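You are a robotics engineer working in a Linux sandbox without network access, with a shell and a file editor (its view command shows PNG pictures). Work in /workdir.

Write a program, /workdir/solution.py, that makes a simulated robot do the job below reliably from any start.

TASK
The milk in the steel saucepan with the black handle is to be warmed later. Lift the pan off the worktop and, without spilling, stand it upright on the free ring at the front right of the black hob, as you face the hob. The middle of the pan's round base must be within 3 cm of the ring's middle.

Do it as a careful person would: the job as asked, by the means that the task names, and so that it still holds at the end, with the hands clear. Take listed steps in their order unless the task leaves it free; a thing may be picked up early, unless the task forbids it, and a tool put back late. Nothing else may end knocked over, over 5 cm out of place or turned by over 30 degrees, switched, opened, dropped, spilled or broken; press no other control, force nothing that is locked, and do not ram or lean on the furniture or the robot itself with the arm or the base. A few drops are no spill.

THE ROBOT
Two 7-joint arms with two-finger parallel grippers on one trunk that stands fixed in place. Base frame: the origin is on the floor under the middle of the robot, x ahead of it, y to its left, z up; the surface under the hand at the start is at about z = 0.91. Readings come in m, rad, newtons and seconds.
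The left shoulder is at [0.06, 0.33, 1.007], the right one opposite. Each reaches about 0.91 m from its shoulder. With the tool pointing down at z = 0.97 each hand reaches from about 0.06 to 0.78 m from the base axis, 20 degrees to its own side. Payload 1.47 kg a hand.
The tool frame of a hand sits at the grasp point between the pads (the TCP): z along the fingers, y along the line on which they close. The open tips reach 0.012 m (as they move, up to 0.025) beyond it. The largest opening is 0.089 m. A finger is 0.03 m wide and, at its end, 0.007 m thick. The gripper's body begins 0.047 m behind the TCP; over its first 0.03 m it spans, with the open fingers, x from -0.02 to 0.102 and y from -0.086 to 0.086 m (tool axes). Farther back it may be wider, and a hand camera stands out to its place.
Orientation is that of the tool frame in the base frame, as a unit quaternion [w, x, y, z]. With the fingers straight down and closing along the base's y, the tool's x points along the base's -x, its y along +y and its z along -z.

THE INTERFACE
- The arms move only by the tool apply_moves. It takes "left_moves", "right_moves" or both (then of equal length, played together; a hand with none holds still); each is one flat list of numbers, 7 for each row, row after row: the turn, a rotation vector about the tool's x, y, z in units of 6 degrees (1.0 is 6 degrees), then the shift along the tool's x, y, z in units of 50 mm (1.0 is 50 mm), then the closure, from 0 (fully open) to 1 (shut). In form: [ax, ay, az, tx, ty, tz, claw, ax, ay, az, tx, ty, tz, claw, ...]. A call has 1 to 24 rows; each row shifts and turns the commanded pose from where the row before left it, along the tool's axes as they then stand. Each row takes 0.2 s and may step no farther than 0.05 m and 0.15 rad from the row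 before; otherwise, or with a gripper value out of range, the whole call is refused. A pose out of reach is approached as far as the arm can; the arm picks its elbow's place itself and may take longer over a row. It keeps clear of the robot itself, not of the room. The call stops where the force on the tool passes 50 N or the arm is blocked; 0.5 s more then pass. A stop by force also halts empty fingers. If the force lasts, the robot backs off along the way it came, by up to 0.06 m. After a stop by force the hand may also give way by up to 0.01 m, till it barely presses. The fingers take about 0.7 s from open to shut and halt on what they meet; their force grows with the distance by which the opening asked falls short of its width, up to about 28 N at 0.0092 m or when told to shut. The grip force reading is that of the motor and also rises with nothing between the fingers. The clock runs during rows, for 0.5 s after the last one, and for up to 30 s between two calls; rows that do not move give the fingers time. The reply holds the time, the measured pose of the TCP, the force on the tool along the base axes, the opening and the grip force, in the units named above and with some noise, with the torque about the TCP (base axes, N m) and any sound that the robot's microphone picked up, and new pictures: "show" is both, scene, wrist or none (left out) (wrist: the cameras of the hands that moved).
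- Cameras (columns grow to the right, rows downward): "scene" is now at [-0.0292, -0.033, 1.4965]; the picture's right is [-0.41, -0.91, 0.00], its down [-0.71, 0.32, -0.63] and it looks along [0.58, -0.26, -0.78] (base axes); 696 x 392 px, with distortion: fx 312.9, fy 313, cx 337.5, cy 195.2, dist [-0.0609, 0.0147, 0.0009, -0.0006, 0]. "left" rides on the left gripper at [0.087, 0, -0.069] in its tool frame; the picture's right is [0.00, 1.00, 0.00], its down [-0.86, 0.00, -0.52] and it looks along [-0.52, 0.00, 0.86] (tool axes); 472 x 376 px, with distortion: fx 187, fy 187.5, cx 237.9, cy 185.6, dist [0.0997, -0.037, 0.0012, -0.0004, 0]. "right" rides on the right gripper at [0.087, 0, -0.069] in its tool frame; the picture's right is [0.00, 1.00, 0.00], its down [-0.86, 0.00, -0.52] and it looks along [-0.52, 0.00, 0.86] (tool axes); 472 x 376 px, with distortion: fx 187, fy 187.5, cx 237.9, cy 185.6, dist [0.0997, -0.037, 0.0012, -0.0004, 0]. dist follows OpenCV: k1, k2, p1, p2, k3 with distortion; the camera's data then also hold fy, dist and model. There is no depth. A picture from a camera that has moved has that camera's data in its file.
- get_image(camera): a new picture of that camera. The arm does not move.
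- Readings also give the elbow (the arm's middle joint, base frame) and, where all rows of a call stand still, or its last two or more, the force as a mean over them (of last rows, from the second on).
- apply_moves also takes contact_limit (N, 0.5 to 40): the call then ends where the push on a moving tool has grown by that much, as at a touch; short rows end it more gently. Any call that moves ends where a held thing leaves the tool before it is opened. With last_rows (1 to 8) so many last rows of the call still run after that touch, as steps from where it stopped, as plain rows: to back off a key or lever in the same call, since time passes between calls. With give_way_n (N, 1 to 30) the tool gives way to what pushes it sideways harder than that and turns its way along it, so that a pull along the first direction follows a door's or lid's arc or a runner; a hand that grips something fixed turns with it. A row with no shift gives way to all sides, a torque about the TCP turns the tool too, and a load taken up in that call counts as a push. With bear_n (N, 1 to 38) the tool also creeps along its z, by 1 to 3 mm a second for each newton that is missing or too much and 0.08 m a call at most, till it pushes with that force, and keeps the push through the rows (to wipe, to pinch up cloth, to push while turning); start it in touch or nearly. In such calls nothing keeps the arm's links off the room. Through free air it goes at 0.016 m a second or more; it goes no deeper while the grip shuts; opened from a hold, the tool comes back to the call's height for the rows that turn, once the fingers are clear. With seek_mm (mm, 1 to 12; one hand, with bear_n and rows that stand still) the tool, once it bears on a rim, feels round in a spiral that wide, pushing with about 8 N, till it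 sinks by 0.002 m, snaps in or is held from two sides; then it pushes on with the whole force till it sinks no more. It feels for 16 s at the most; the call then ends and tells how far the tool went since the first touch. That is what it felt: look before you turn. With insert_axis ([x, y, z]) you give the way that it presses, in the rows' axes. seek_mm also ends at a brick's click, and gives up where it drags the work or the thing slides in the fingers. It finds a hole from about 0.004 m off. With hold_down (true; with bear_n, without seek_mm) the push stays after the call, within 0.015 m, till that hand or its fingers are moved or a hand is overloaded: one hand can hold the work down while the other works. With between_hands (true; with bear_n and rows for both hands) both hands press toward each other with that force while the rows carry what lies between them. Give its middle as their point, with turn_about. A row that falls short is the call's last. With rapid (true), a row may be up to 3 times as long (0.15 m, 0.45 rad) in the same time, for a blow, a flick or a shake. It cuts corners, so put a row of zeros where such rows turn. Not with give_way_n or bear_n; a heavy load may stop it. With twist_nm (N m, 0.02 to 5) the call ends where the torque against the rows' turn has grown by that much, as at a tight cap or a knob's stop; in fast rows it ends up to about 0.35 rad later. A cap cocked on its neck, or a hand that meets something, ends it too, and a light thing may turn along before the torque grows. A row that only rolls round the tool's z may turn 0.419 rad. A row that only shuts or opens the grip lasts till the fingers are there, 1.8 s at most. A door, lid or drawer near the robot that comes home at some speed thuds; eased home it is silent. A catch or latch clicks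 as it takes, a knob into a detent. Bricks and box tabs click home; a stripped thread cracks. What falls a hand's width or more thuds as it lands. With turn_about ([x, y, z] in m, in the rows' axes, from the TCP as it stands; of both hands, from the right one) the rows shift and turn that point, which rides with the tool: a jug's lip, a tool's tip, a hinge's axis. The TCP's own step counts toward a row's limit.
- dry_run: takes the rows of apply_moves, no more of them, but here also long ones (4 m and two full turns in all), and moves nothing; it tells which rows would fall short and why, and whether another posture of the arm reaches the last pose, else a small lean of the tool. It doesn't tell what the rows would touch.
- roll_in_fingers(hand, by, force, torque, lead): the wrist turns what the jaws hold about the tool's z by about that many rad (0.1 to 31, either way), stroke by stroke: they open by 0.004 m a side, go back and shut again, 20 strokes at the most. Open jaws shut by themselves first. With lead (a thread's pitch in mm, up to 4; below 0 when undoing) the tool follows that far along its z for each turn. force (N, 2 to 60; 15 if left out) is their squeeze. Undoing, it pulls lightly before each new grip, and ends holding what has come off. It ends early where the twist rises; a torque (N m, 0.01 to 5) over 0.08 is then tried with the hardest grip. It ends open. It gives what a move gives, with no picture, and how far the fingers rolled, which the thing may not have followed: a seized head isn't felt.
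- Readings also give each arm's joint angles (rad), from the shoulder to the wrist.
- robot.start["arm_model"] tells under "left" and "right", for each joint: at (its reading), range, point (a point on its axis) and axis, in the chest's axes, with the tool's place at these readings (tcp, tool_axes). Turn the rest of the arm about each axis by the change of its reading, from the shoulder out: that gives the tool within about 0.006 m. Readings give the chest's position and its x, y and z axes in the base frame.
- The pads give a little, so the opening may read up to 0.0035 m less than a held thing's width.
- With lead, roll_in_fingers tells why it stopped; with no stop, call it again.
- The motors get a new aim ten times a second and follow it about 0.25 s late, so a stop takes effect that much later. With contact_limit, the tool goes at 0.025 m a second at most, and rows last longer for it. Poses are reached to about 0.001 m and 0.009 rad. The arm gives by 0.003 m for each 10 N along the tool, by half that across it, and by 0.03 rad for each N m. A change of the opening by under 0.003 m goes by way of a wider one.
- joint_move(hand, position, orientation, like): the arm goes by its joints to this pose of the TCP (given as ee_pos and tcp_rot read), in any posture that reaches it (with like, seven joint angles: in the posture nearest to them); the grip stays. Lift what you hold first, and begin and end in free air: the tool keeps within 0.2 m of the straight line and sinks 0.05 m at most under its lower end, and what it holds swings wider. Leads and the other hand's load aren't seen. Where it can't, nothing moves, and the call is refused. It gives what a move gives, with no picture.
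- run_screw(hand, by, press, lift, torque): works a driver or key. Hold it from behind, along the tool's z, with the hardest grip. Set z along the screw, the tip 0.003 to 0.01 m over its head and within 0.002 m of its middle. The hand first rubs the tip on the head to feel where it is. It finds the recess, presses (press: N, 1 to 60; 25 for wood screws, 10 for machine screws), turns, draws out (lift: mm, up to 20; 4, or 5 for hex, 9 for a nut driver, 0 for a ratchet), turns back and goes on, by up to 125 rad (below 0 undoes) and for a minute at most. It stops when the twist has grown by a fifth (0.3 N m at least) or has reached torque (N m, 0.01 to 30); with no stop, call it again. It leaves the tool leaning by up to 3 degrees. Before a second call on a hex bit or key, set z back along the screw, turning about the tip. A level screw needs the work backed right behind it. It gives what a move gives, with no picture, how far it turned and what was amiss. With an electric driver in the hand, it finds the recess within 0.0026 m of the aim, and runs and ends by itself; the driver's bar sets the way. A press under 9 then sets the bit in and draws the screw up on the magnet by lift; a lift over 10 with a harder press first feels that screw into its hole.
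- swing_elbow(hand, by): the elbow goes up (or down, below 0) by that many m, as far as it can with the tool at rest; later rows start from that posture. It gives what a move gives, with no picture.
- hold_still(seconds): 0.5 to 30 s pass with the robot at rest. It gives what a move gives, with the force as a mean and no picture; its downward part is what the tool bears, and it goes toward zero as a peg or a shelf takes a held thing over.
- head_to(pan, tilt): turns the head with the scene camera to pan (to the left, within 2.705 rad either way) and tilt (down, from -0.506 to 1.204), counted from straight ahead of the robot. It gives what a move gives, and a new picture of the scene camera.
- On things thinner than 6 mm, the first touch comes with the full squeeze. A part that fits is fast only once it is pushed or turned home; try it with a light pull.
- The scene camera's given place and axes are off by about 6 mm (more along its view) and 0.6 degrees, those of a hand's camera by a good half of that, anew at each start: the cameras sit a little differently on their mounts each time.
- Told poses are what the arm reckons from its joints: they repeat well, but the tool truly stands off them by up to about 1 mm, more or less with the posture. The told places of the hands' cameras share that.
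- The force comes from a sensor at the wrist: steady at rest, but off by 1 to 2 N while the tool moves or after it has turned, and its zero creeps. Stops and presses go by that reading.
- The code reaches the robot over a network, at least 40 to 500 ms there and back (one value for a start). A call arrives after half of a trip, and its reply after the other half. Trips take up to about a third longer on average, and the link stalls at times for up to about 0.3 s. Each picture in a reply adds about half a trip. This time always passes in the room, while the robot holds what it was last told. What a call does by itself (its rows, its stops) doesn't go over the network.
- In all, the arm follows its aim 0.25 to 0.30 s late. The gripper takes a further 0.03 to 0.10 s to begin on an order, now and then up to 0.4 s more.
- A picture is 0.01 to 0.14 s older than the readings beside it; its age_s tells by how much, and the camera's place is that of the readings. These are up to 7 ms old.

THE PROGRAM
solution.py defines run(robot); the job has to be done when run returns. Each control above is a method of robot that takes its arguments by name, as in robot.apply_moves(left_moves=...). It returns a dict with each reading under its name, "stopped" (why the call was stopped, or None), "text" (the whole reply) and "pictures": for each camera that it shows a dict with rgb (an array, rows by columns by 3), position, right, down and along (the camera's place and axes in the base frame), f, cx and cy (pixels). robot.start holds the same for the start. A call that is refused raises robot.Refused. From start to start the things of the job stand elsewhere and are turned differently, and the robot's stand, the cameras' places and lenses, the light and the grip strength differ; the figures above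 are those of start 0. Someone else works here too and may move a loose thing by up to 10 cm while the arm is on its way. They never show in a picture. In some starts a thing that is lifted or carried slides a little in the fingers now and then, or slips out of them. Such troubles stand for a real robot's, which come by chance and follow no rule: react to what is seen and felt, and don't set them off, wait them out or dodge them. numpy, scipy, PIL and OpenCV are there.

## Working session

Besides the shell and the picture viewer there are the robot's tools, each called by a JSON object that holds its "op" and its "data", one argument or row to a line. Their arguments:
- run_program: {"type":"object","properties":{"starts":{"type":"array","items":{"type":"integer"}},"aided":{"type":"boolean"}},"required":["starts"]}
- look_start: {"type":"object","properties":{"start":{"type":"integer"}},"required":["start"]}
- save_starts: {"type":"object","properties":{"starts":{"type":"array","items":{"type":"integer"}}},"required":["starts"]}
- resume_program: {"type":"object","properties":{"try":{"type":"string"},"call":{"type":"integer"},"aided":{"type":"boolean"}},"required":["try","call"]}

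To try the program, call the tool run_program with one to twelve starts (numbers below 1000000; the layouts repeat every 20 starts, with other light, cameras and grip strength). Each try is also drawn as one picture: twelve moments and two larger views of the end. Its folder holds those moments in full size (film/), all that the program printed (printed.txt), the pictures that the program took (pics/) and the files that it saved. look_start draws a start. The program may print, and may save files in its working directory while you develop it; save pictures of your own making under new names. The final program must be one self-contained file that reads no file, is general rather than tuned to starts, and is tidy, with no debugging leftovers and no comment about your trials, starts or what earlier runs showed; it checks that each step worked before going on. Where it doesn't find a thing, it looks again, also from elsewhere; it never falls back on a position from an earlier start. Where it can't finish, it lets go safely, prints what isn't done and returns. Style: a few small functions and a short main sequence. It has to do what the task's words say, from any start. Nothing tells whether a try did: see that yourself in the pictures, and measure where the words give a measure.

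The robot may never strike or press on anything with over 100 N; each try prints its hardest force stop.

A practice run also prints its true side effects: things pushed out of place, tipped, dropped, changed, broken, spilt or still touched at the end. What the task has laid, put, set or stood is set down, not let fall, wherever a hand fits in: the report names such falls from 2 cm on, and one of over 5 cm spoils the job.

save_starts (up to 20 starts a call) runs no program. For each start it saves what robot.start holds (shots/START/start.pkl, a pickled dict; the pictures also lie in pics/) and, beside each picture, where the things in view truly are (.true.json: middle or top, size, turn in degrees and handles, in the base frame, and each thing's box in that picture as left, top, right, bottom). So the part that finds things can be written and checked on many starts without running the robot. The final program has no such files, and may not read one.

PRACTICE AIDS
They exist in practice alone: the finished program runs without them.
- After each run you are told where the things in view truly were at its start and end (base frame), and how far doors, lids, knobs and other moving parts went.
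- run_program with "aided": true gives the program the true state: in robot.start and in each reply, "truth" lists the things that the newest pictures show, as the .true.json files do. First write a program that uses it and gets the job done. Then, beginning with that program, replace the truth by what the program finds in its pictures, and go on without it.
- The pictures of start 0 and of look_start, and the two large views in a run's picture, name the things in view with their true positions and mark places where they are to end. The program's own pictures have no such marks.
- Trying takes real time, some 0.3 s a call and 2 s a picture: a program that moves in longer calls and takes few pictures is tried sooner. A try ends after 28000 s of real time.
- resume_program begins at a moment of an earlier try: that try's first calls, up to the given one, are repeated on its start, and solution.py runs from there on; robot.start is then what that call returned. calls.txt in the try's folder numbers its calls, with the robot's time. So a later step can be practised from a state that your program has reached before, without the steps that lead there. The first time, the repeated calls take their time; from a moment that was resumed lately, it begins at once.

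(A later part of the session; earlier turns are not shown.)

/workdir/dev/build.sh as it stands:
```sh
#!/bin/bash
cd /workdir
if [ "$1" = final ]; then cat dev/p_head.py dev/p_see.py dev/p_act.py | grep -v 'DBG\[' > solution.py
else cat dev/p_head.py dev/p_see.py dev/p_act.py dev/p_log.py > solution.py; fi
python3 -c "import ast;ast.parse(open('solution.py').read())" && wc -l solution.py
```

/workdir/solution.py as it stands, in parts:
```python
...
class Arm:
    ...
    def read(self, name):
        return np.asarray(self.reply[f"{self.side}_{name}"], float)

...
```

View /workdir/dev/z.png

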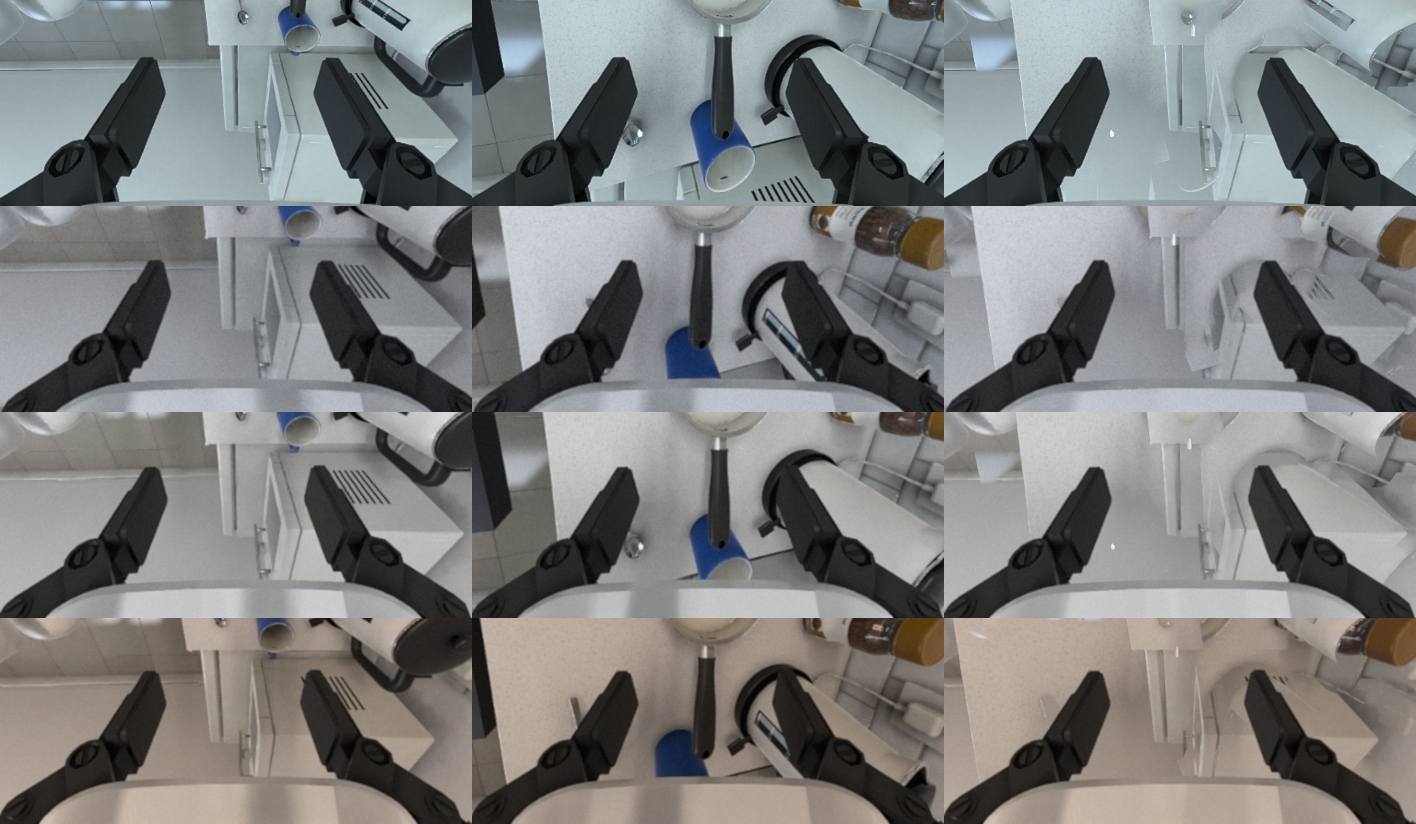

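```bash
cd /workdir; dev/build.sh final; grep -n 'DBG\|open(\|truth' solution.py; python3 -m pyflakes solution.py 2>&1 | head; awk 'length>120{print FILENAME": "FNR": "length}' solution.py; python3 - <<'E'
import ast,re
src=open('/workdir/solution.py').read(); t=ast.parse(src)
names=[n.name for n in t.body if isinstance(n,(ast.FunctionDef,ast.ClassDef))]
for n in t.body:
    if isinstance(n,ast.Assign):
        names+=[x.id for tg in n.targets for x in ast.walk(tg) if isinstance(x,ast.Name)]
print('used once only:',[n for n in names if len(re.findall(r'\b'+n+r'\b',src))<2])
print('longest functions:',sorted(((n.end_lineno-n.lineno+1,n.name) for n in ast.walk(t) if isinstance(n,ast.FunctionDef)),reverse=True)[:5])
E
sed -n '/^def true_up/,/^class Setback/p;/^def measure_closely/,$p' solution.py
```

```text
551 solution.py
python3.13: No module named pyflakes
used once only: ['run']
longest functions: [(21, 'run'), (20, 'find_hob'), (14, 'rim_candidates'), (13, 'true_up'), (13, 'swing')]
def true_up(view, elsewhere, hand, gap):
    """The hand camera's view, with the error of its mount taken out by where the pads show.

    A view from elsewhere is laid over it, which lightens dark things behind the black fingers.
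    """
    fingers = View({**view.camera, "rgb": np.maximum(view.camera["rgb"], elsewhere.camera["rgb"])})

    def match(shift):
        return pads_match(fingers, Pose(hand.position - shift, hand.rotation), gap)

    guess = max(product(np.linspace(-0.009, 0.009, 13), repeat=3), key=match)
    shift, best = polish(match, np.array(guess), [0.001] * 3)
    return View({**view.camera, "position": view.eye + shift}) if best > 0.4 else view



# ---------------------------------------------------------------- moving

class Setback(Exception):
def measure_closely(arm, seen):
    """The pan as the hand's camera finds it from above, which is truer than the head's view."""
    elsewhere = look(arm.robot, arm.side)
    for roll in LOOK_ROLLS:
        arm.move(hand_pose(seen, 0.012, roll, 30, back=0.173))
        check_unmoved(arm.robot, seen)
        arm.reply = arm.robot.hold_still(seconds=0.5)
        view = true_up(look(arm.robot, arm.side), elsewhere, arm.pose, arm.read("finger_gap"))
        pan = find_pan(view, seen.z, seen.xy)
        if pan is not None:
            return pan
    raise Setback("the hand's camera does not find the pan")


def plan_way_in(arm, pan):
    """Two poses in reach: just before the handle, and round it."""
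    for lean in LEANS:
        way = [hand_pose(pan, GRIP_OUT, ENTRY_ROLL, lean, back=0.06), hand_pose(pan, GRIP_OUT, GRIP_ROLL, lean)]
        if arm.can_reach(*way):
            return way
    raise Setback("the handle is out of reach")


def grips_handle(arm):
    return abs(arm.read("finger_gap") - 2 * HANDLE_HALF_THICKNESS) < 0.005


def leverage(arm, pan):
    """The moment with which the pan weighs on the fingers (N m)."""
    return (arm.empty_torque - arm.read("torque")) @ level(pan.heading + np.pi / 2)


def turn_sideways(arm, pan):
    """High above the pan, take the posture from which the hand can come down beside the handle."""
    rise(arm, (0,))
    if not arm.swing(overhead(hand_pose(pan, GRIP_OUT, GRIP_ROLL, LEANS[0], back=0.06), 15), SIDEWAYS_JOINTS):
        raise Setback("the hand did not turn sideways")


def feel_way(arm, pose, seen):
    """Go to a pose by the handle without pushing on anything, and see that the pan has stayed put."""
    if not arm.move(pose, contact_limit=5):
        raise Setback("the fingers did not get round the handle")
    check_unmoved(arm.robot, seen)


def take_handle(arm, seen):
    pan = measure_closely(arm, seen)
    turn_sideways(arm, pan)
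    before, around = plan_way_in(arm, pan)
    feel_way(arm, before, seen)
    arm.grip(AJAR)
    feel_way(arm, around, seen)
    arm.taken_at, arm.empty_torque = arm.pose, arm.read("torque")
    arm.grip(1.0)
    if not grips_handle(arm):
        raise Setback("the fingers did not shut on the handle")


def carry(arm, pan, shift, rotation, step):
    """Move the held pan in short legs, and feel after each that it still hangs in the fingers."""
    start, legs = Pose(arm.pose.position, rotation), int(np.linalg.norm(shift) / 0.1) + 1
    for leg in range(1, legs + 1):
        arrived = arm.move(shifted(start, shift * leg / legs), step)
        if leverage(arm, pan) < HANGING or not grips_handle(arm):
            raise Setback("the pan has slipped in the fingers")
        if not arrived:
            raise Setback("the carry fell short")


def bring_over_ring(arm, seen, ring):
    rotation = arm.pose.rotation
    carry(arm, seen, LIFT * UP, rotation, 0.006)
    carry(arm, seen, np.r_[ring - seen.xy, 0], rotation, 0.012)
    for _ in range(3):
        middle = find_rim(look(arm.robot, "scene"), arm.pose.position[2] - GRIP_HEIGHT - SAG, ring)
        if middle is None or np.linalg.norm(ring - middle) < 0.005:
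            return
        carry(arm, seen, np.r_[ring - middle, 0], rotation, 0.008)


def lower(arm, pan):
    """Lower the pan bit by bit, as long as the hand follows. Tells whether the pan has come to stand."""
    for z in np.arange(arm.pose.position[2], WORKTOP_Z + GRIP_HEIGHT - 0.004, -LOWERING_STEP):
        if leverage(arm, pan) < RESTING or arm.pose.position[2] > z + 0.008:
            break
        arm.move(shifted(arm.pose, -LOWERING_STEP * UP), contact_limit=5)
    return leverage(arm, pan) < HANGING or arm.pose.position[2] < STANDING_Z + 0.008


def set_down(arm, pan):
    """Stand the pan here, or else where it was taken from. Open slowly, and follow the handle if it sinks."""
    if not lower(arm, pan):
        arm.move(shifted(arm.pose, 0.02 * UP), step=0.006)
        arm.move(shifted(arm.taken_at, LIFT * UP), step=0.008)
        if not lower(arm, pan):
            raise Setback("the pan cannot be set down, so the hand keeps hold of it")
    arm.grip(AJAR, stages=6)
    if arm.pose.position[2] > STANDING_Z + 0.003:
        arm.move(at_height(arm.pose, STANDING_Z), step=0.004, contact_limit=5)


def draw_back(arm, pan):
    """Slide the fingers square off the handle, more steeply if the elbow cannot fold far enough."""
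    start = arm.pose
    aside = -0.075 * (handle_axes(pan.heading)[1] - 0.15 * UP)
    backs = [Pose(start.position + aside, start.rotation * Rotation.from_euler("x", pitch, degrees=True))
             for pitch in (0, 15, 30)]
    arm.move(next(filter(arm.can_reach, backs), backs[0]), step=0.02)
    if np.linalg.norm(arm.pose.position - start.position) < 0.045:
        raise Setback("the hand cannot get away from the handle")


def let_go(arm, pan):
    """Set down whatever is held and take the hand away."""
    if arm.closure > AJAR and arm.read("finger_gap") > 0.008:
        set_down(arm, pan)
    if arm.closure > 0:
        draw_back(arm, pan)
    stand_by(arm, (20, 40, 0, -20))
    arm.grip(0.0)


def run(robot):
    left, right = Arm(robot, "left"), Arm(robot, "right")
    try:
        clear_view(left, right)
        hob = search(robot, find_hob, "hob")
        for attempts_left in range(ATTEMPTS, -1, -1):
            seen = search(robot, lambda view: find_standing_pan(view, hob), "pan")
            miss = np.linalg.norm(seen.xy - hob.ring)
            if miss < CLOSE_ENOUGH:
                print(f"Done: the pan stands {1000 * miss:.0f} mm from the middle of the ring.")
                return
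            if not attempts_left:
                raise Setback(f"the pan stands {100 * miss:.1f} cm from the middle of the ring")
            try:
                take_handle(right, seen)
                bring_over_ring(right, seen, hob.ring)
            except (Setback, robot.Refused) as why:
                print(f"Starting over: {why}.")
            let_go(right, seen)
    except (Setback, robot.Refused) as why:
        print(f"Not done: {why}.")
```

```bash
cd /workdir; python3 - <<'E'
p='/workdir/dev/p_see.py'
s=open(p).read().rstrip('\n')+'\n'; open(p,'w').write(s)
p='/workdir/dev/p_act.py'
s='\n\n'+open(p).read().strip('\n')+'\n'; open(p,'w').write(s)
E
dev/build.sh final; python3 -c "
import re;s=open('/workdir/solution.py').read();print('triple blanks:',len(re.findall(r'\n{4,}',s)))"; md5sum solution.py
```

```text
550 solution.py
triple blanks: 0
2536cd4cde2c9eccb2bce4a0999651e3  solution.py
```

{"op": "run_program", "data": {
  "starts": [500,521,542,563,584,605,626,647,668,689]
}}

```text
start 500: the program ran to its end; ended at 79 s after 45 calls; force stops 0; side effects: none; picture: runs/023_start500/film.png
truly, at the start (base frame, m): milk pan middle [0.537, -0.252, 0.959], turned -90.0 degrees; hob front right ring top [0.577, 0.079, 0.916], turned -90.0 degrees; microwave door middle [0.536, -0.794, 0.991], turned to 0.0 degrees (shut 0.0, open 100.0); hob four zone key middle [0.422, 0.096, 0.916], slid to -0.0 (shut 0.0, open 0.002); hob three zone key middle [0.422, 0.136, 0.916], slid to -0.0 (shut 0.0, open 0.002); hob two zone key middle [0.422, 0.176, 0.916], slid to -0.0 (shut 0.0, open 0.002); hob one zone key middle [0.422, 0.216, 0.916], slid to -0.0 (shut 0.0, open 0.002); teaspoon middle [0.42, -0.4, 0.917], turned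 -80.0 degrees; hob plus key middle [0.422, 0.276, 0.916], slid to -0.0 (shut 0.0, open 0.002); mug middle [0.56, -0.468, 0.957], turned -90.0 degrees; hob minus key middle [0.422, 0.316, 0.916], slid to -0.0 (shut 0.0, open 0.002); hob power key middle [0.422, 0.356, 0.916], slid to -0.0 (shut 0.0, open 0.002); oven temperature dial middle [0.315, 0.057, 0.816], turned to 0.0 degrees (shut 0.0, open 260.0); kettle switch middle [0.663, -0.438, 0.948], turned to 0.0 degrees (shut 0.0, open 14.0); microwave power dial middle [0.508, -1.024, 1.044], turned to 180.0 degrees (shut 0.0, open 180.0)
truly, at the end (base frame, m): milk pan middle [0.571, 0.004, 0.965], turned -101.0 degrees; hob front right ring top [0.577, 0.079, 0.916], turned -90.0 degrees; hob power key middle [0.422, 0.356, 0.916], slid to -0.0 (shut 0.0, open 0.002); hob minus key middle [0.422, 0.316, 0.916], slid to -0.0 (shut 0.0, open 0.002); kettle lid middle [0.76, -0.386, 1.125], turned to -0.0 degrees (shut 0.0, open 82.0); hob plus key middle [0.422, 0.276, 0.916], slid to -0.0 (shut 0.0, open 0.002); teaspoon middle [0.42, -0.4, 0.917], turned -80.0 degrees; mug middle [0.56, -0.468, 0.957], turned -90.0 degrees; oven mode dial middle [0.315, 0.397, 0.816], turned to 0.0 degrees (shut 0.0, open 270.0); hob one zone key middle [0.422, 0.216, 0.916], slid to -0.0 (shut 0.0, open 0.002); kettle switch middle [0.663, -0.438, 0.948], turned to 0.0 degrees (shut 0.0, open 14.0)
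truly, parts that move: microwave door turns from 0 (shut) to 100 (open) degrees: 0 at the start, 0 to 0 on the way, 0 at the end; hob four zone key slides from 0 (shut) to 2 (open) mm: -0 at the start, -0 to -0 on the way, -0 at the end; hob three zone key slides from 0 (shut) to 2 (open) mm: -0 at the start, -0 to -0 on the way, -0 at the end; hob two zone key slides from 0 (shut) to 2 (open) mm: -0 at the start, -0 to -0 on the way, -0 at the end; hob one zone key slides from 0 (shut) to 2 (open) mm: -0 at the start, -0 to -0 on the way, -0 at the end; hob plus key slides from 0 (shut) to 2 (open) mm: -0 at the start, -0 to -0 on the way, -0 at the end; hob minus key slides from 0 (shut) to 2 (open) mm: -0 at the start, -0 to -0 on the way, -0 at the end; hob power key slides from 0 (shut) to 2 (open) mm: -0 at the start, -0 to -0 on the way, -0 at the end
Done: the pan stands 10 mm from the middle of the ring.

start 521: the program ran to its end; ended at 83 s after 50 calls; force stops 0; side effects: none; picture: runs/023_start521/film.png
truly, at the start (base frame, m): milk pan middle [0.486, -0.189, 0.959], turned -90.0 degrees; hob front right ring top [0.527, 0.129, 0.916], turned -90.0 degrees; hob four zone key middle [0.372, 0.147, 0.916], slid to -0.0 (shut 0.0, open 0.002); hob three zone key middle [0.372, 0.187, 0.916], slid to -0.0 (shut 0.0, open 0.002); hob two zone key middle [0.372, 0.227, 0.916], slid to -0.0 (shut 0.0, open 0.002); hob one zone key middle [0.372, 0.267, 0.916], slid to -0.0 (shut 0.0, open 0.002); hob plus key middle [0.372, 0.327, 0.916], slid to -0.0 (shut 0.0, open 0.002); hob minus key middle [0.372, 0.367, 0.916], slid to -0.0 (shut 0.0, open 0.002); teaspoon middle [0.37, -0.35, 0.917], turned -80.0 degrees; oven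 temperature dial middle [0.265, 0.107, 0.816], turned to 0.0 degrees (shut 0.0, open 260.0); hob power key middle [0.372, 0.407, 0.916], slid to -0.0 (shut 0.0, open 0.002); mug middle [0.51, -0.418, 0.957], turned -90.0 degrees; kettle lid middle [0.71, -0.336, 1.125], turned to -0.0 degrees (shut 0.0, open 82.0); kettle switch middle [0.613, -0.388, 0.948], turned to 0.0 degrees (shut 0.0, open 14.0); lid middle [0.77, -0.14, 1.063], turned -90.0 degrees
truly, at the end (base frame, m): milk pan middle [0.519, 0.052, 0.965], turned -92.0 degrees; hob front right ring top [0.527, 0.129, 0.916], turned -90.0 degrees; hob power key middle [0.372, 0.407, 0.916], slid to -0.0 (shut 0.0, open 0.002); kettle lid middle [0.71, -0.336, 1.125], turned to -0.0 degrees (shut 0.0, open 82.0); hob minus key middle [0.372, 0.367, 0.916], slid to -0.0 (shut 0.0, open 0.002); hob plus key middle [0.372, 0.327, 0.916], slid to -0.0 (shut 0.0, open 0.002); mug middle [0.51, -0.418, 0.957], turned -90.0 degrees; teaspoon middle [0.37, -0.35, 0.917], turned -80.0 degrees; hob one zone key middle [0.372, 0.267, 0.916], slid to -0.0 (shut 0.0, open 0.002); kettle switch middle [0.613, -0.388, 0.948], turned to 0.0 degrees (shut 0.0, open 14.0); oven mode dial middle [0.265, 0.447, 0.816], turned to 0.0 degrees (shut 0.0, open 270.0); hob two zone key middle [0.372, 0.227, 0.916], slid to -0.0 (shut 0.0, open 0.002); kettle middle [0.71, -0.364, 1.024], turned -90.0 degrees; lid middle [0.77, -0.14, 1.063], turned -90.0 degrees; hob three zone key middle [0.372, 0.187, 0.916], slid to -0.0 (shut 0.0, open 0.002)
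truly, parts that move: hob four zone key slides from 0 (shut) to 2 (open) mm: -0 at the start, -0 to -0 on the way, -0 at the end; hob three zone key slides from 0 (shut) to 2 (open) mm: -0 at the start, -0 to -0 on the way, -0 at the end; hob two zone key slides from 0 (shut) to 2 (open) mm: -0 at the start, -0 to -0 on the way, -0 at the end; hob one zone key slides from 0 (shut) to 2 (open) mm: -0 at the start, -0 to -0 on the way, -0 at the end; hob plus key slides from 0 (shut) to 2 (open) mm: -0 at the start, -0 to -0 on the way, -0 at the end; hob minus key slides from 0 (shut) to 2 (open) mm: -0 at the start, -0 to -0 on the way, -0 at the end; oven temperature dial turns from 0 (shut) to 260 (open) degrees: 0 at the start, 0 to 0 on the way, 0 at the end; hob power key slides from 0 (shut) to 2 (open) mm: -0 at the start, -0 to -0 on the way, -0 at the end
Done: the pan stands 4 mm from the middle of the ring.

start 542: the program ran to its end; ended at 86 s after 48 calls; force stops 0; side effects: none; picture: runs/023_start542/film.png
truly, at the start (base frame, m): milk pan middle [0.571, -0.112, 0.959], turned -90.0 degrees; hob front right ring top [0.577, 0.179, 0.916], turned -90.0 degrees; hob four zone key middle [0.422, 0.196, 0.916], slid to -0.0 (shut 0.0, open 0.002); hob three zone key middle [0.422, 0.236, 0.916], slid to -0.0 (shut 0.0, open 0.002); hob two zone key middle [0.422, 0.276, 0.916], slid to -0.0 (shut 0.0, open 0.002); hob one zone key middle [0.422, 0.316, 0.916], slid to -0.0 (shut 0.0, open 0.002); hob plus key middle [0.422, 0.376, 0.916], slid to -0.0 (shut 0.0, open 0.002); oven temperature dial middle [0.315, 0.157, 0.816], turned to 0.0 degrees (shut 0.0, open 260.0); teaspoon middle [0.42, -0.3, 0.917], turned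 -80.0 degrees; hob minus key middle [0.422, 0.416, 0.916], slid to -0.0 (shut 0.0, open 0.002); hob power key middle [0.422, 0.456, 0.916], slid to -0.0 (shut 0.0, open 0.002); mug middle [0.56, -0.368, 0.957], turned -90.0 degrees; kettle switch middle [0.663, -0.338, 0.948], turned to 0.0 degrees (shut 0.0, open 14.0)
truly, at the end (base frame, m): milk pan middle [0.568, 0.102, 0.965], turned -91.0 degrees; hob front right ring top [0.577, 0.179, 0.916], turned -90.0 degrees; hob power key middle [0.422, 0.456, 0.916], slid to -0.0 (shut 0.0, open 0.002); hob minus key middle [0.422, 0.416, 0.916], slid to -0.0 (shut 0.0, open 0.002); hob plus key middle [0.422, 0.376, 0.916], slid to -0.0 (shut 0.0, open 0.002); mug middle [0.56, -0.368, 0.957], turned -90.0 degrees; teaspoon middle [0.42, -0.3, 0.917], turned -80.0 degrees; hob one zone key middle [0.422, 0.316, 0.916], slid to -0.0 (shut 0.0, open 0.002); kettle lid middle [0.76, -0.286, 1.125], turned to -0.0 degrees (shut 0.0, open 82.0); hob two zone key middle [0.422, 0.276, 0.916], slid to -0.0 (shut 0.0, open 0.002); oven mode dial middle [0.315, 0.497, 0.816], turned to 0.0 degrees (shut 0.0, open 270.0); hob three zone key middle [0.422, 0.236, 0.916], slid to -0.0 (shut 0.0, open 0.002); kettle switch middle [0.663, -0.338, 0.948], turned to 0.0 degrees (shut 0.0, open 14.0); hob four zone key middle [0.422, 0.196, 0.916], slid to -0.0 (shut 0.0, open 0.002); kettle middle [0.76, -0.314, 1.024], turned -90.0 degrees
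truly, parts that move: hob four zone key slides from 0 (shut) to 2 (open) mm: -0 at the start, -0 to -0 on the way, -0 at the end; hob three zone key slides from 0 (shut) to 2 (open) mm: -0 at the start, -0 to -0 on the way, -0 at the end; hob two zone key slides from 0 (shut) to 2 (open) mm: -0 at the start, -0 to -0 on the way, -0 at the end; hob one zone key slides from 0 (shut) to 2 (open) mm: -0 at the start, -0 to -0 on the way, -0 at the end; hob plus key slides from 0 (shut) to 2 (open) mm: -0 at the start, -0 to -0 on the way, -0 at the end; oven temperature dial turns from 0 (shut) to 260 (open) degrees: 0 at the start, 0 to 0 on the way, 0 at the end; hob minus key slides from 0 (shut) to 2 (open) mm: -0 at the start, -0 to -0 on the way, -0 at the end; hob power key slides from 0 (shut) to 2 (open) mm: -0 at the start, -0 to -0 on the way, -0 at the end
Done: the pan stands 6 mm from the middle of the ring.

start 563: the program ran to its end; ended at 81 s after 49 calls; force stops 0; side effects: none; picture: runs/023_start563/film.png
truly, at the start (base frame, m): milk pan middle [0.5, -0.167, 0.959], turned -90.0 degrees; hob front right ring top [0.527, 0.129, 0.916], turned -90.0 degrees; hob four zone key middle [0.372, 0.147, 0.916], slid to -0.0 (shut 0.0, open 0.002); hob three zone key middle [0.372, 0.187, 0.916], slid to -0.0 (shut 0.0, open 0.002); hob two zone key middle [0.372, 0.227, 0.916], slid to -0.0 (shut 0.0, open 0.002); hob one zone key middle [0.372, 0.267, 0.916], slid to -0.0 (shut 0.0, open 0.002); hob plus key middle [0.372, 0.327, 0.916], slid to -0.0 (shut 0.0, open 0.002); hob minus key middle [0.372, 0.367, 0.916], slid to -0.0 (shut 0.0, open 0.002); oven temperature dial middle [0.265, 0.107, 0.816], turned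 to 0.0 degrees (shut 0.0, open 260.0); hob power key middle [0.372, 0.407, 0.916], slid to -0.0 (shut 0.0, open 0.002); teaspoon middle [0.37, -0.35, 0.917], turned -80.0 degrees; mug middle [0.51, -0.418, 0.957], turned -90.0 degrees; kettle lid middle [0.71, -0.336, 1.125], turned to -0.0 degrees (shut 0.0, open 82.0); lid middle [0.77, -0.14, 1.063], turned -90.0 degrees; kettle switch middle [0.613, -0.388, 0.948], turned to 0.0 degrees (shut 0.0, open 14.0)
truly, at the end (base frame, m): milk pan middle [0.522, 0.052, 0.965], turned -91.0 degrees; hob front right ring top [0.527, 0.129, 0.916], turned -90.0 degrees; hob power key middle [0.372, 0.407, 0.916], slid to -0.0 (shut 0.0, open 0.002); kettle lid middle [0.71, -0.336, 1.125], turned to -0.0 degrees (shut 0.0, open 82.0); hob minus key middle [0.372, 0.367, 0.916], slid to -0.0 (shut 0.0, open 0.002); hob plus key middle [0.372, 0.327, 0.916], slid to -0.0 (shut 0.0, open 0.002); mug middle [0.51, -0.418, 0.957], turned -90.0 degrees; teaspoon middle [0.37, -0.35, 0.917], turned -80.0 degrees; hob one zone key middle [0.372, 0.267, 0.916], slid to -0.0 (shut 0.0, open 0.002); kettle switch middle [0.613, -0.388, 0.948], turned to 0.0 degrees (shut 0.0, open 14.0); oven mode dial middle [0.265, 0.447, 0.816], turned to 0.0 degrees (shut 0.0, open 270.0); hob two zone key middle [0.372, 0.227, 0.916], slid to -0.0 (shut 0.0, open 0.002); kettle middle [0.71, -0.364, 1.024], turned -90.0 degrees; lid middle [0.77, -0.14, 1.063], turned -90.0 degrees; hob three zone key middle [0.372, 0.187, 0.916], slid to -0.0 (shut 0.0, open 0.002)
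truly, parts that move: hob four zone key slides from 0 (shut) to 2 (open) mm: -0 at the start, -0 to -0 on the way, -0 at the end; hob three zone key slides from 0 (shut) to 2 (open) mm: -0 at the start, -0 to -0 on the way, -0 at the end; hob two zone key slides from 0 (shut) to 2 (open) mm: -0 at the start, -0 to -0 on the way, -0 at the end; hob one zone key slides from 0 (shut) to 2 (open) mm: -0 at the start, -0 to -0 on the way, -0 at the end; hob plus key slides from 0 (shut) to 2 (open) mm: -0 at the start, -0 to -0 on the way, -0 at the end; hob minus key slides from 0 (shut) to 2 (open) mm: -0 at the start, -0 to -0 on the way, -0 at the end; oven temperature dial turns from 0 (shut) to 260 (open) degrees: 0 at the start, 0 to 0 on the way, 0 at the end; hob power key slides from 0 (shut) to 2 (open) mm: -0 at the start, -0 to -0 on the way, -0 at the end
Done: the pan stands 2 mm from the middle of the ring.

start 584: the program ran to its end; ended at 85 s after 49 calls; force stops 0; side effects: none; picture: runs/023_start584/film.png
truly, at the start (base frame, m): milk pan middle [0.615, -0.165, 0.959], turned -90.0 degrees; hob front right ring top [0.627, 0.129, 0.916], turned -90.0 degrees; hob four zone key middle [0.472, 0.146, 0.916], slid to -0.0 (shut 0.0, open 0.002); hob three zone key middle [0.472, 0.186, 0.916], slid to -0.0 (shut 0.0, open 0.002); hob two zone key middle [0.472, 0.226, 0.916], slid to -0.0 (shut 0.0, open 0.002); hob one zone key middle [0.472, 0.266, 0.916], slid to -0.0 (shut 0.0, open 0.002); microwave door middle [0.586, -0.744, 0.991], turned to 0.0 degrees (shut 0.0, open 100.0); hob plus key middle [0.472, 0.326, 0.916], slid to -0.0 (shut 0.0, open 0.002); teaspoon middle [0.47, -0.35, 0.917], turned -80.0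 degrees; hob minus key middle [0.472, 0.366, 0.916], slid to -0.0 (shut 0.0, open 0.002); mug middle [0.61, -0.418, 0.957], turned -90.0 degrees; oven temperature dial middle [0.365, 0.107, 0.816], turned to 0.0 degrees (shut 0.0, open 260.0); hob power key middle [0.472, 0.406, 0.916], slid to -0.0 (shut 0.0, open 0.002); microwave power dial middle [0.558, -0.974, 1.044], turned to 180.0 degrees (shut 0.0, open 180.0)
truly, at the end (base frame, m): milk pan middle [0.617, 0.051, 0.965], turned -91.0 degrees; hob front right ring top [0.627, 0.129, 0.916], turned -90.0 degrees; hob power key middle [0.472, 0.406, 0.916], slid to -0.0 (shut 0.0, open 0.002); hob minus key middle [0.472, 0.366, 0.916], slid to -0.0 (shut 0.0, open 0.002); teaspoon middle [0.47, -0.35, 0.917], turned -80.0 degrees; hob plus key middle [0.472, 0.326, 0.916], slid to -0.0 (shut 0.0, open 0.002); mug middle [0.61, -0.418, 0.957], turned -90.0 degrees; oven mode dial middle [0.365, 0.447, 0.816], turned to 0.0 degrees (shut 0.0, open 270.0); hob one zone key middle [0.472, 0.266, 0.916], slid to -0.0 (shut 0.0, open 0.002); kettle lid middle [0.81, -0.336, 1.125], turned to -0.0 degrees (shut 0.0, open 82.0); hob two zone key middle [0.472, 0.226, 0.916], slid to -0.0 (shut 0.0, open 0.002)
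truly, parts that move: hob four zone key slides from 0 (shut) to 2 (open) mm: -0 at the start, -0 to -0 on the way, -0 at the end; hob three zone key slides from 0 (shut) to 2 (open) mm: -0 at the start, -0 to -0 on the way, -0 at the end; hob two zone key slides from 0 (shut) to 2 (open) mm: -0 at the start, -0 to -0 on the way, -0 at the end; hob one zone key slides from 0 (shut) to 2 (open) mm: -0 at the start, -0 to -0 on the way, -0 at the end; microwave door turns from 0 (shut) to 100 (open) degrees: 0 at the start, 0 to 0 on the way, 0 at the end; hob plus key slides from 0 (shut) to 2 (open) mm: -0 at the start, -0 to -0 on the way, -0 at the end; hob minus key slides from 0 (shut) to 2 (open) mm: -0 at the start, -0 to -0 on the way, -0 at the end; oven temperature dial turns from 0 (shut) to 260 (open) degrees: 0 at the start, 0 to 0 on the way, 0 at the end
Done: the pan stands 5 mm from the middle of the ring.

start 605: the program ran to its end; ended at 84 s after 49 calls; force stops 0; side effects: none; picture: runs/023_start605/film.png
truly, at the start (base frame, m): milk pan middle [0.565, -0.188, 0.959], turned -90.0 degrees; hob front right ring top [0.577, 0.129, 0.916], turned -90.0 degrees; hob four zone key middle [0.422, 0.146, 0.916], slid to -0.0 (shut 0.0, open 0.002); hob three zone key middle [0.422, 0.186, 0.916], slid to -0.0 (shut 0.0, open 0.002); hob two zone key middle [0.422, 0.226, 0.916], slid to -0.0 (shut 0.0, open 0.002); hob one zone key middle [0.422, 0.266, 0.916], slid to -0.0 (shut 0.0, open 0.002); hob plus key middle [0.422, 0.326, 0.916], slid to -0.0 (shut 0.0, open 0.002); teaspoon middle [0.42, -0.35, 0.917], turned -80.0 degrees; hob minus key middle [0.422, 0.366, 0.916], slid to -0.0 (shut 0.0, open 0.002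); oven temperature dial middle [0.315, 0.107, 0.816], turned to 0.0 degrees (shut 0.0, open 260.0); mug middle [0.56, -0.418, 0.957], turned -90.0 degrees; hob power key middle [0.422, 0.406, 0.916], slid to -0.0 (shut 0.0, open 0.002)
truly, at the end (base frame, m): milk pan middle [0.572, 0.052, 0.965], turned -91.0 degrees; hob front right ring top [0.577, 0.129, 0.916], turned -90.0 degrees; hob power key middle [0.422, 0.406, 0.916], slid to -0.0 (shut 0.0, open 0.002); hob minus key middle [0.422, 0.366, 0.916], slid to -0.0 (shut 0.0, open 0.002); hob plus key middle [0.422, 0.326, 0.916], slid to -0.0 (shut 0.0, open 0.002); teaspoon middle [0.42, -0.35, 0.917], turned -80.0 degrees; kettle lid middle [0.76, -0.336, 1.125], turned to -0.0 degrees (shut 0.0, open 82.0); mug middle [0.56, -0.418, 0.957], turned -90.0 degrees; hob one zone key middle [0.422, 0.266, 0.916], slid to -0.0 (shut 0.0, open 0.002); oven mode dial middle [0.315, 0.447, 0.816], turned to 0.0 degrees (shut 0.0, open 270.0); hob two zone key middle [0.422, 0.226, 0.916], slid to -0.0 (shut 0.0, open 0.002); kettle switch middle [0.663, -0.388, 0.948], turned to 0.0 degrees (shut 0.0, open 14.0); hob three zone key middle [0.422, 0.186, 0.916], slid to -0.0 (shut 0.0, open 0.002)
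truly, parts that move: hob four zone key slides from 0 (shut) to 2 (open) mm: -0 at the start, -0 to -0 on the way, -0 at the end; hob three zone key slides from 0 (shut) to 2 (open) mm: -0 at the start, -0 to -0 on the way, -0 at the end; hob two zone key slides from 0 (shut) to 2 (open) mm: -0 at the start, -0 to -0 on the way, -0 at the end; hob one zone key slides from 0 (shut) to 2 (open) mm: -0 at the start, -0 to -0 on the way, -0 at the end; hob plus key slides from 0 (shut) to 2 (open) mm: -0 at the start, -0 to -0 on the way, -0 at the end; hob minus key slides from 0 (shut) to 2 (open) mm: -0 at the start, -0 to -0 on the way, -0 at the end; oven temperature dial turns from 0 (shut) to 260 (open) degrees: 0 at the start, 0 to 0 on the way, 0 at the end; hob power key slides from 0 (shut) to 2 (open) mm: -0 at the start, -0 to -0 on the way, -0 at the end
Done: the pan stands 2 mm from the middle of the ring.

start 626: the program ran to its end; ended at 78 s after 47 calls; force stops 0; side effects: none; picture: runs/023_start626/film.png
truly, at the start (base frame, m): milk pan middle [0.493, -0.234, 0.959], turned -90.0 degrees; hob front right ring top [0.527, 0.079, 0.916], turned -90.0 degrees; hob three zone key middle [0.372, 0.137, 0.916], slid to -0.0 (shut 0.0, open 0.002); hob two zone key middle [0.372, 0.177, 0.916], slid to -0.0 (shut 0.0, open 0.002); hob four zone key middle [0.372, 0.097, 0.916], slid to -0.0 (shut 0.0, open 0.002); hob one zone key middle [0.372, 0.217, 0.916], slid to -0.0 (shut 0.0, open 0.002); hob plus key middle [0.372, 0.277, 0.916], slid to -0.0 (shut 0.0, open 0.002); hob minus key middle [0.372, 0.317, 0.916], slid to -0.0 (shut 0.0, open 0.002); hob power key middle [0.372, 0.357, 0.916], slid to -0.0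 (shut 0.0, open 0.002); teaspoon middle [0.37, -0.4, 0.917], turned -80.0 degrees; oven temperature dial middle [0.265, 0.057, 0.816], turned to 0.0 degrees (shut 0.0, open 260.0); mug middle [0.51, -0.468, 0.957], turned -90.0 degrees; oven mode dial middle [0.265, 0.397, 0.816], turned to 0.0 degrees (shut 0.0, open 270.0); lid middle [0.77, -0.19, 1.063], turned -90.0 degrees
truly, at the end (base frame, m): milk pan middle [0.517, 0.008, 0.965], turned -105.0 degrees; hob front right ring top [0.527, 0.079, 0.916], turned -90.0 degrees; hob power key middle [0.372, 0.357, 0.916], slid to -0.0 (shut 0.0, open 0.002); kettle lid middle [0.71, -0.386, 1.125], turned to -0.0 degrees (shut 0.0, open 82.0); hob minus key middle [0.372, 0.317, 0.916], slid to -0.0 (shut 0.0, open 0.002); hob plus key middle [0.372, 0.277, 0.916], slid to -0.0 (shut 0.0, open 0.002); mug middle [0.51, -0.468, 0.957], turned -90.0 degrees; teaspoon middle [0.37, -0.4, 0.917], turned -80.0 degrees; oven mode dial middle [0.265, 0.397, 0.816], turned to 0.0 degrees (shut 0.0, open 270.0); hob one zone key middle [0.372, 0.217, 0.916], slid to -0.0 (shut 0.0, open 0.002); lid middle [0.77, -0.19, 1.063], turned -90.0 degrees; kettle switch middle [0.613, -0.438, 0.948], turned to 0.0 degrees (shut 0.0, open 14.0); kettle middle [0.71, -0.414, 1.024], turned -90.0 degrees; hob two zone key middle [0.372, 0.177, 0.916], slid to -0.0 (shut 0.0, open 0.002)
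truly, parts that move: hob three zone key slides from 0 (shut) to 2 (open) mm: -0 at the start, -0 to -0 on the way, -0 at the end; hob two zone key slides from 0 (shut) to 2 (open) mm: -0 at the start, -0 to -0 on the way, -0 at the end; hob four zone key slides from 0 (shut) to 2 (open) mm: -0 at the start, -0 to -0 on the way, -0 at the end; hob one zone key slides from 0 (shut) to 2 (open) mm: -0 at the start, -0 to -0 on the way, -0 at the end; hob plus key slides from 0 (shut) to 2 (open) mm: -0 at the start, -0 to -0 on the way, -0 at the end; hob minus key slides from 0 (shut) to 2 (open) mm: -0 at the start, -0 to -0 on the way, -0 at the end; hob power key slides from 0 (shut) to 2 (open) mm: -0 at the start, -0 to -0 on the way, -0 at the end; oven temperature dial turns from 0 (shut) to 260 (open) degrees: 0 at the start, 0 to 0 on the way, 0 at the end
Done: the pan stands 12 mm from the middle of the ring.

start 647: the program ran to its end; ended at 161 s after 88 calls; force stops 0; side effects: none; picture: runs/023_start647/film.png
truly, at the start (base frame, m): milk pan middle [0.588, -0.116, 0.959], turned -90.0 degrees; hob front right ring top [0.626, 0.179, 0.916], turned -90.0 degrees; microwave door middle [0.586, -0.694, 0.991], turned to 0.0 degrees (shut 0.0, open 100.0); microwave power dial middle [0.558, -0.923, 1.044], turned to 180.0 degrees (shut 0.0, open 180.0); hob four zone key middle [0.472, 0.197, 0.916], slid to -0.0 (shut 0.0, open 0.002); hob three zone key middle [0.472, 0.237, 0.916], slid to -0.0 (shut 0.0, open 0.002); hob two zone key middle [0.472, 0.277, 0.916], slid to -0.0 (shut 0.0, open 0.002); microwave timer dial middle [0.558, -0.923, 0.947], turned to 0.0 degrees (shut 0.0, open 300.0); hob one zone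 key middle [0.472, 0.317, 0.916], slid to -0.0 (shut 0.0, open 0.002); mug middle [0.61, -0.368, 0.957], turned -90.0 degrees; microwave turntable middle [0.751, -0.702, 0.898], turned to 0.0 degrees (shut 0.0, open 90.0); hob plus key middle [0.472, 0.377, 0.916], slid to -0.0 (shut 0.0, open 0.002); oven temperature dial middle [0.365, 0.157, 0.816], turned to 0.0 degrees (shut 0.0, open 260.0); teaspoon middle [0.47, -0.3, 0.917], turned -80.0 degrees; hob minus key middle [0.472, 0.417, 0.916], slid to -0.0 (shut 0.0, open 0.002); hob power key middle [0.472, 0.457, 0.916], slid to -0.0 (shut 0.0, open 0.002)
truly, at the end (base frame, m): milk pan middle [0.591, 0.11, 0.965], turned -115.0 degrees; hob front right ring top [0.626, 0.179, 0.916], turned -90.0 degrees; hob power key middle [0.472, 0.457, 0.916], slid to -0.0 (shut 0.0, open 0.002); hob minus key middle [0.472, 0.417, 0.916], slid to -0.0 (shut 0.0, open 0.002); teaspoon middle [0.47, -0.3, 0.917], turned -80.0 degrees; hob plus key middle [0.472, 0.377, 0.916], slid to -0.0 (shut 0.0, open 0.002); mug middle [0.61, -0.368, 0.957], turned -90.0 degrees; hob one zone key middle [0.472, 0.317, 0.916], slid to -0.0 (shut 0.0, open 0.002); oven mode dial middle [0.365, 0.497, 0.816], turned to 0.0 degrees (shut 0.0, open 270.0); hob two zone key middle [0.472, 0.277, 0.916], slid to -0.0 (shut 0.0, open 0.002); kettle lid middle [0.811, -0.285, 1.125], turned to -0.0 degrees (shut 0.0, open 82.0); hob three zone key middle [0.472, 0.237, 0.916], slid to -0.0 (shut 0.0, open 0.002); kettle switch middle [0.713, -0.337, 0.948], turned to 0.0 degrees (shut 0.0, open 14.0)
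truly, parts that move: microwave door turns from 0 (shut) to 100 (open) degrees: 0 at the start, 0 to 0 on the way, 0 at the end; microwave power dial turns from 0 (shut) to 180 (open) degrees: 180 at the start, 180 to 180 on the way, 180 at the end; hob four zone key slides from 0 (shut) to 2 (open) mm: -0 at the start, -0 to -0 on the way, -0 at the end; hob three zone key slides from 0 (shut) to 2 (open) mm: -0 at the start, -0 to -0 on the way, -0 at the end; hob two zone key slides from 0 (shut) to 2 (open) mm: -0 at the start, -0 to -0 on the way, -0 at the end; microwave timer dial turns from 0 (shut) to 300 (open) degrees: 0 at the start, 0 to 0 on the way, 0 at the end; hob one zone key slides from 0 (shut) to 2 (open) mm: -0 at the start, -0 to -0 on the way, -0 at the end; microwave turntable turns from 0 (shut) to 90 (open) degrees: 0 at the start, 0 to 0 on the way, 0 at the end
Starting over: the pan has slipped in the fingers.
Done: the pan stands 4 mm from the middle of the ring.

start 668: the program ran to its end; ended at 83 s after 49 calls; force stops 0; side effects: none; picture: runs/023_start668/film.png
truly, at the start (base frame, m): milk pan middle [0.492, -0.203, 0.959], turned -90.0 degrees; hob front right ring top [0.526, 0.129, 0.916], turned -90.0 degrees; hob four zone key middle [0.372, 0.147, 0.916], slid to -0.0 (shut 0.0, open 0.002); hob three zone key middle [0.372, 0.187, 0.916], slid to -0.0 (shut 0.0, open 0.002); hob two zone key middle [0.372, 0.227, 0.916], slid to -0.0 (shut 0.0, open 0.002); hob one zone key middle [0.372, 0.267, 0.916], slid to -0.0 (shut 0.0, open 0.002); hob plus key middle [0.372, 0.327, 0.916], slid to -0.0 (shut 0.0, open 0.002); teaspoon middle [0.37, -0.35, 0.917], turned -80.0 degrees;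 hob minus key middle [0.372, 0.367, 0.916], slid to -0.0 (shut 0.0, open 0.002); mug middle [0.51, -0.418, 0.957], turned -90.0 degrees; oven temperature dial middle [0.265, 0.107, 0.816], turned to 0.0 degrees (shut 0.0, open 260.0); hob power key middle [0.372, 0.407, 0.916], slid to -0.0 (shut 0.0, open 0.002); kettle lid middle [0.711, -0.335, 1.125], turned to -0.0 degrees (shut 0.0, open 82.0); lid middle [0.77, -0.14, 1.063], turned -90.0 degrees; kettle switch middle [0.613, -0.387, 0.948], turned to 0.0 degrees (shut 0.0, open 14.0); coffee jar middle [0.77, -0.14, 0.991], turned -90.0 degrees
truly, at the end (base frame, m): milk pan middle [0.526, 0.052, 0.965], turned -91.0 degrees; hob front right ring top [0.526, 0.129, 0.916], turned -90.0 degrees; hob power key middle [0.372, 0.407, 0.916], slid to -0.0 (shut 0.0, open 0.002); kettle lid middle [0.711, -0.335, 1.125], turned to -0.0 degrees (shut 0.0, open 82.0); hob minus key middle [0.372, 0.367, 0.916], slid to -0.0 (shut 0.0, open 0.002); hob plus key middle [0.372, 0.327, 0.916], slid to -0.0 (shut 0.0, open 0.002); mug middle [0.51, -0.418, 0.957], turned -90.0 degrees; teaspoon middle [0.37, -0.35, 0.917], turned -80.0 degrees; hob one zone key middle [0.372, 0.267, 0.916], slid to -0.0 (shut 0.0, open 0.002); kettle switch middle [0.613, -0.387, 0.948], turned to 0.0 degrees (shut 0.0, open 14.0); oven mode dial middle [0.265, 0.447, 0.816], turned to 0.0 degrees (shut 0.0, open 270.0); hob two zone key middle [0.372, 0.227, 0.916], slid to -0.0 (shut 0.0, open 0.002); kettle middle [0.71, -0.363, 1.024], turned -90.0 degrees; lid middle [0.77, -0.14, 1.063], turned -90.0 degrees; hob three zone key middle [0.372, 0.187, 0.916], slid to -0.0 (shut 0.0, open 0.002)
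truly, parts that move: hob four zone key slides from 0 (shut) to 2 (open) mm: -0 at the start, -0 to -0 on the way, -0 at the end; hob three zone key slides from 0 (shut) to 2 (open) mm: -0 at the start, -0 to -0 on the way, -0 at the end; hob two zone key slides from 0 (shut) to 2 (open) mm: -0 at the start, -0 to -0 on the way, -0 at the end; hob one zone key slides from 0 (shut) to 2 (open) mm: -0 at the start, -0 to -0 on the way, -0 at the end; hob plus key slides from 0 (shut) to 2 (open) mm: -0 at the start, -0 to -0 on the way, -0 at the end; hob minus key slides from 0 (shut) to 2 (open) mm: -0 at the start, -0 to -0 on the way, -0 at the end; oven temperature dial turns from 0 (shut) to 260 (open) degrees: 0 at the start, 0 to 0 on the way, 0 at the end; hob power key slides from 0 (shut) to 2 (open) mm: -0 at the start, -0 to -0 on the way, -0 at the end
Done: the pan stands 2 mm from the middle of the ring.

start 689: the program ran to its end; ended at 86 s after 46 calls; force stops 0; side effects: none; picture: runs/023_start689/film.png
truly, at the start (base frame, m): milk pan middle [0.556, -0.164, 0.959], turned -90.0 degrees; hob front right ring top [0.577, 0.129, 0.916], turned -90.0 degrees; hob three zone key middle [0.422, 0.186, 0.916], slid to -0.0 (shut 0.0, open 0.002); hob four zone key middle [0.422, 0.146, 0.916], slid to -0.0 (shut 0.0, open 0.002); hob two zone key middle [0.422, 0.226, 0.916], slid to -0.0 (shut 0.0, open 0.002); teaspoon middle [0.42, -0.35, 0.917], turned -80.0 degrees; hob one zone key middle [0.422, 0.266, 0.916], slid to -0.0 (shut 0.0, open 0.002); hob plus key middle [0.422, 0.326, 0.916], slid to -0.0 (shut 0.0, open 0.002); hob minus key middle [0.422, 0.366, 0.916], slid to -0.0 (shut 0.0, open 0.002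); mug middle [0.56, -0.418, 0.957], turned -90.0 degrees; hob power key middle [0.422, 0.406, 0.916], slid to -0.0 (shut 0.0, open 0.002); oven temperature dial middle [0.315, 0.107, 0.816], turned to 0.0 degrees (shut 0.0, open 260.0); kettle switch middle [0.663, -0.388, 0.948], turned to 0.0 degrees (shut 0.0, open 14.0); kettle lid middle [0.76, -0.336, 1.125], turned to -0.0 degrees (shut 0.0, open 82.0)
truly, at the end (base frame, m): milk pan middle [0.573, 0.053, 0.965], turned -91.0 degrees; hob front right ring top [0.577, 0.129, 0.916], turned -90.0 degrees; hob power key middle [0.422, 0.406, 0.916], slid to -0.0 (shut 0.0, open 0.002); hob minus key middle [0.422, 0.366, 0.916], slid to -0.0 (shut 0.0, open 0.002); hob plus key middle [0.422, 0.326, 0.916], slid to -0.0 (shut 0.0, open 0.002); teaspoon middle [0.42, -0.35, 0.917], turned -80.0 degrees; kettle lid middle [0.76, -0.336, 1.125], turned to -0.0 degrees (shut 0.0, open 82.0); mug middle [0.56, -0.418, 0.957], turned -90.0 degrees; hob one zone key middle [0.422, 0.266, 0.916], slid to -0.0 (shut 0.0, open 0.002); oven mode dial middle [0.315, 0.447, 0.816], turned to 0.0 degrees (shut 0.0, open 270.0); hob two zone key middle [0.422, 0.226, 0.916], slid to -0.0 (shut 0.0, open 0.002); kettle switch middle [0.663, -0.388, 0.948], turned to 0.0 degrees (shut 0.0, open 14.0); hob three zone key middle [0.422, 0.186, 0.916], slid to -0.0 (shut 0.0, open 0.002)
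truly, parts that move: hob three zone key slides from 0 (shut) to 2 (open) mm: -0 at the start, -0 to -0 on the way, -0 at the end; hob four zone key slides from 0 (shut) to 2 (open) mm: -0 at the start, -0 to -0 on the way, -0 at the end; hob two zone key slides from 0 (shut) to 2 (open) mm: -0 at the start, -0 to -0 on the way, -0 at the end; hob one zone key slides from 0 (shut) to 2 (open) mm: -0 at the start, -0 to -0 on the way, -0 at the end; hob plus key slides from 0 (shut) to 2 (open) mm: -0 at the start, -0 to -0 on the way, -0 at the end; hob minus key slides from 0 (shut) to 2 (open) mm: -0 at the start, -0 to -0 on the way, -0 at the end; hob power key slides from 0 (shut) to 2 (open) mm: -0 at the start, -0 to -0 on the way, -0 at the end; oven temperature dial turns from 0 (shut) to 260 (open) degrees: 0 at the start, 0 to 0 on the way, 0 at the end
Done: the pan stands 0 mm from the middle of the ring.
```

```bash
cd /workdir; cat > dev/err.py <<'E'
import sys,numpy as np
for line in sys.stdin:
    s,x,y,yaw,rx,ry=map(float,line.split()); a=np.radians(yaw)
    base=np.array([x,y])-0.075*np.array([np.cos(a),np.sin(a)])+0.003*np.array([-np.sin(a),np.cos(a)])
    print(int(s),'%.0f mm off, turned %d deg'%(1e3*np.linalg.norm(base-[rx,ry]),abs(yaw+90)))
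E
python3 dev/err.py <<'E'
500 0.571 0.004 -101 0.577 0.079
521 0.519 0.052 -92 0.527 0.129
542 0.568 0.102 -91 0.577 0.179
563 0.522 0.052 -91 0.527 0.129
584 0.617 0.051 -91 0.627 0.129
605 0.572 0.052 -91 0.577 0.129
626 0.517 0.008 -105 0.527 0.079
647 0.591 0.11 -115 0.626 0.179
668 0.526 0.052 -91 0.526 0.129
689 0.573 0.053 -91 0.577 0.129
E
```

```text
500 11 mm off, turned 11 deg
521 3 mm off, turned 2 deg
542 5 mm off, turned 1 deg
563 2 mm off, turned 1 deg
584 6 mm off, turned 1 deg
605 2 mm off, turned 1 deg
626 12 mm off, turned 15 deg
647 2 mm off, turned 25 deg
668 5 mm off, turned 1 deg
689 1 mm off, turned 1 deg
```

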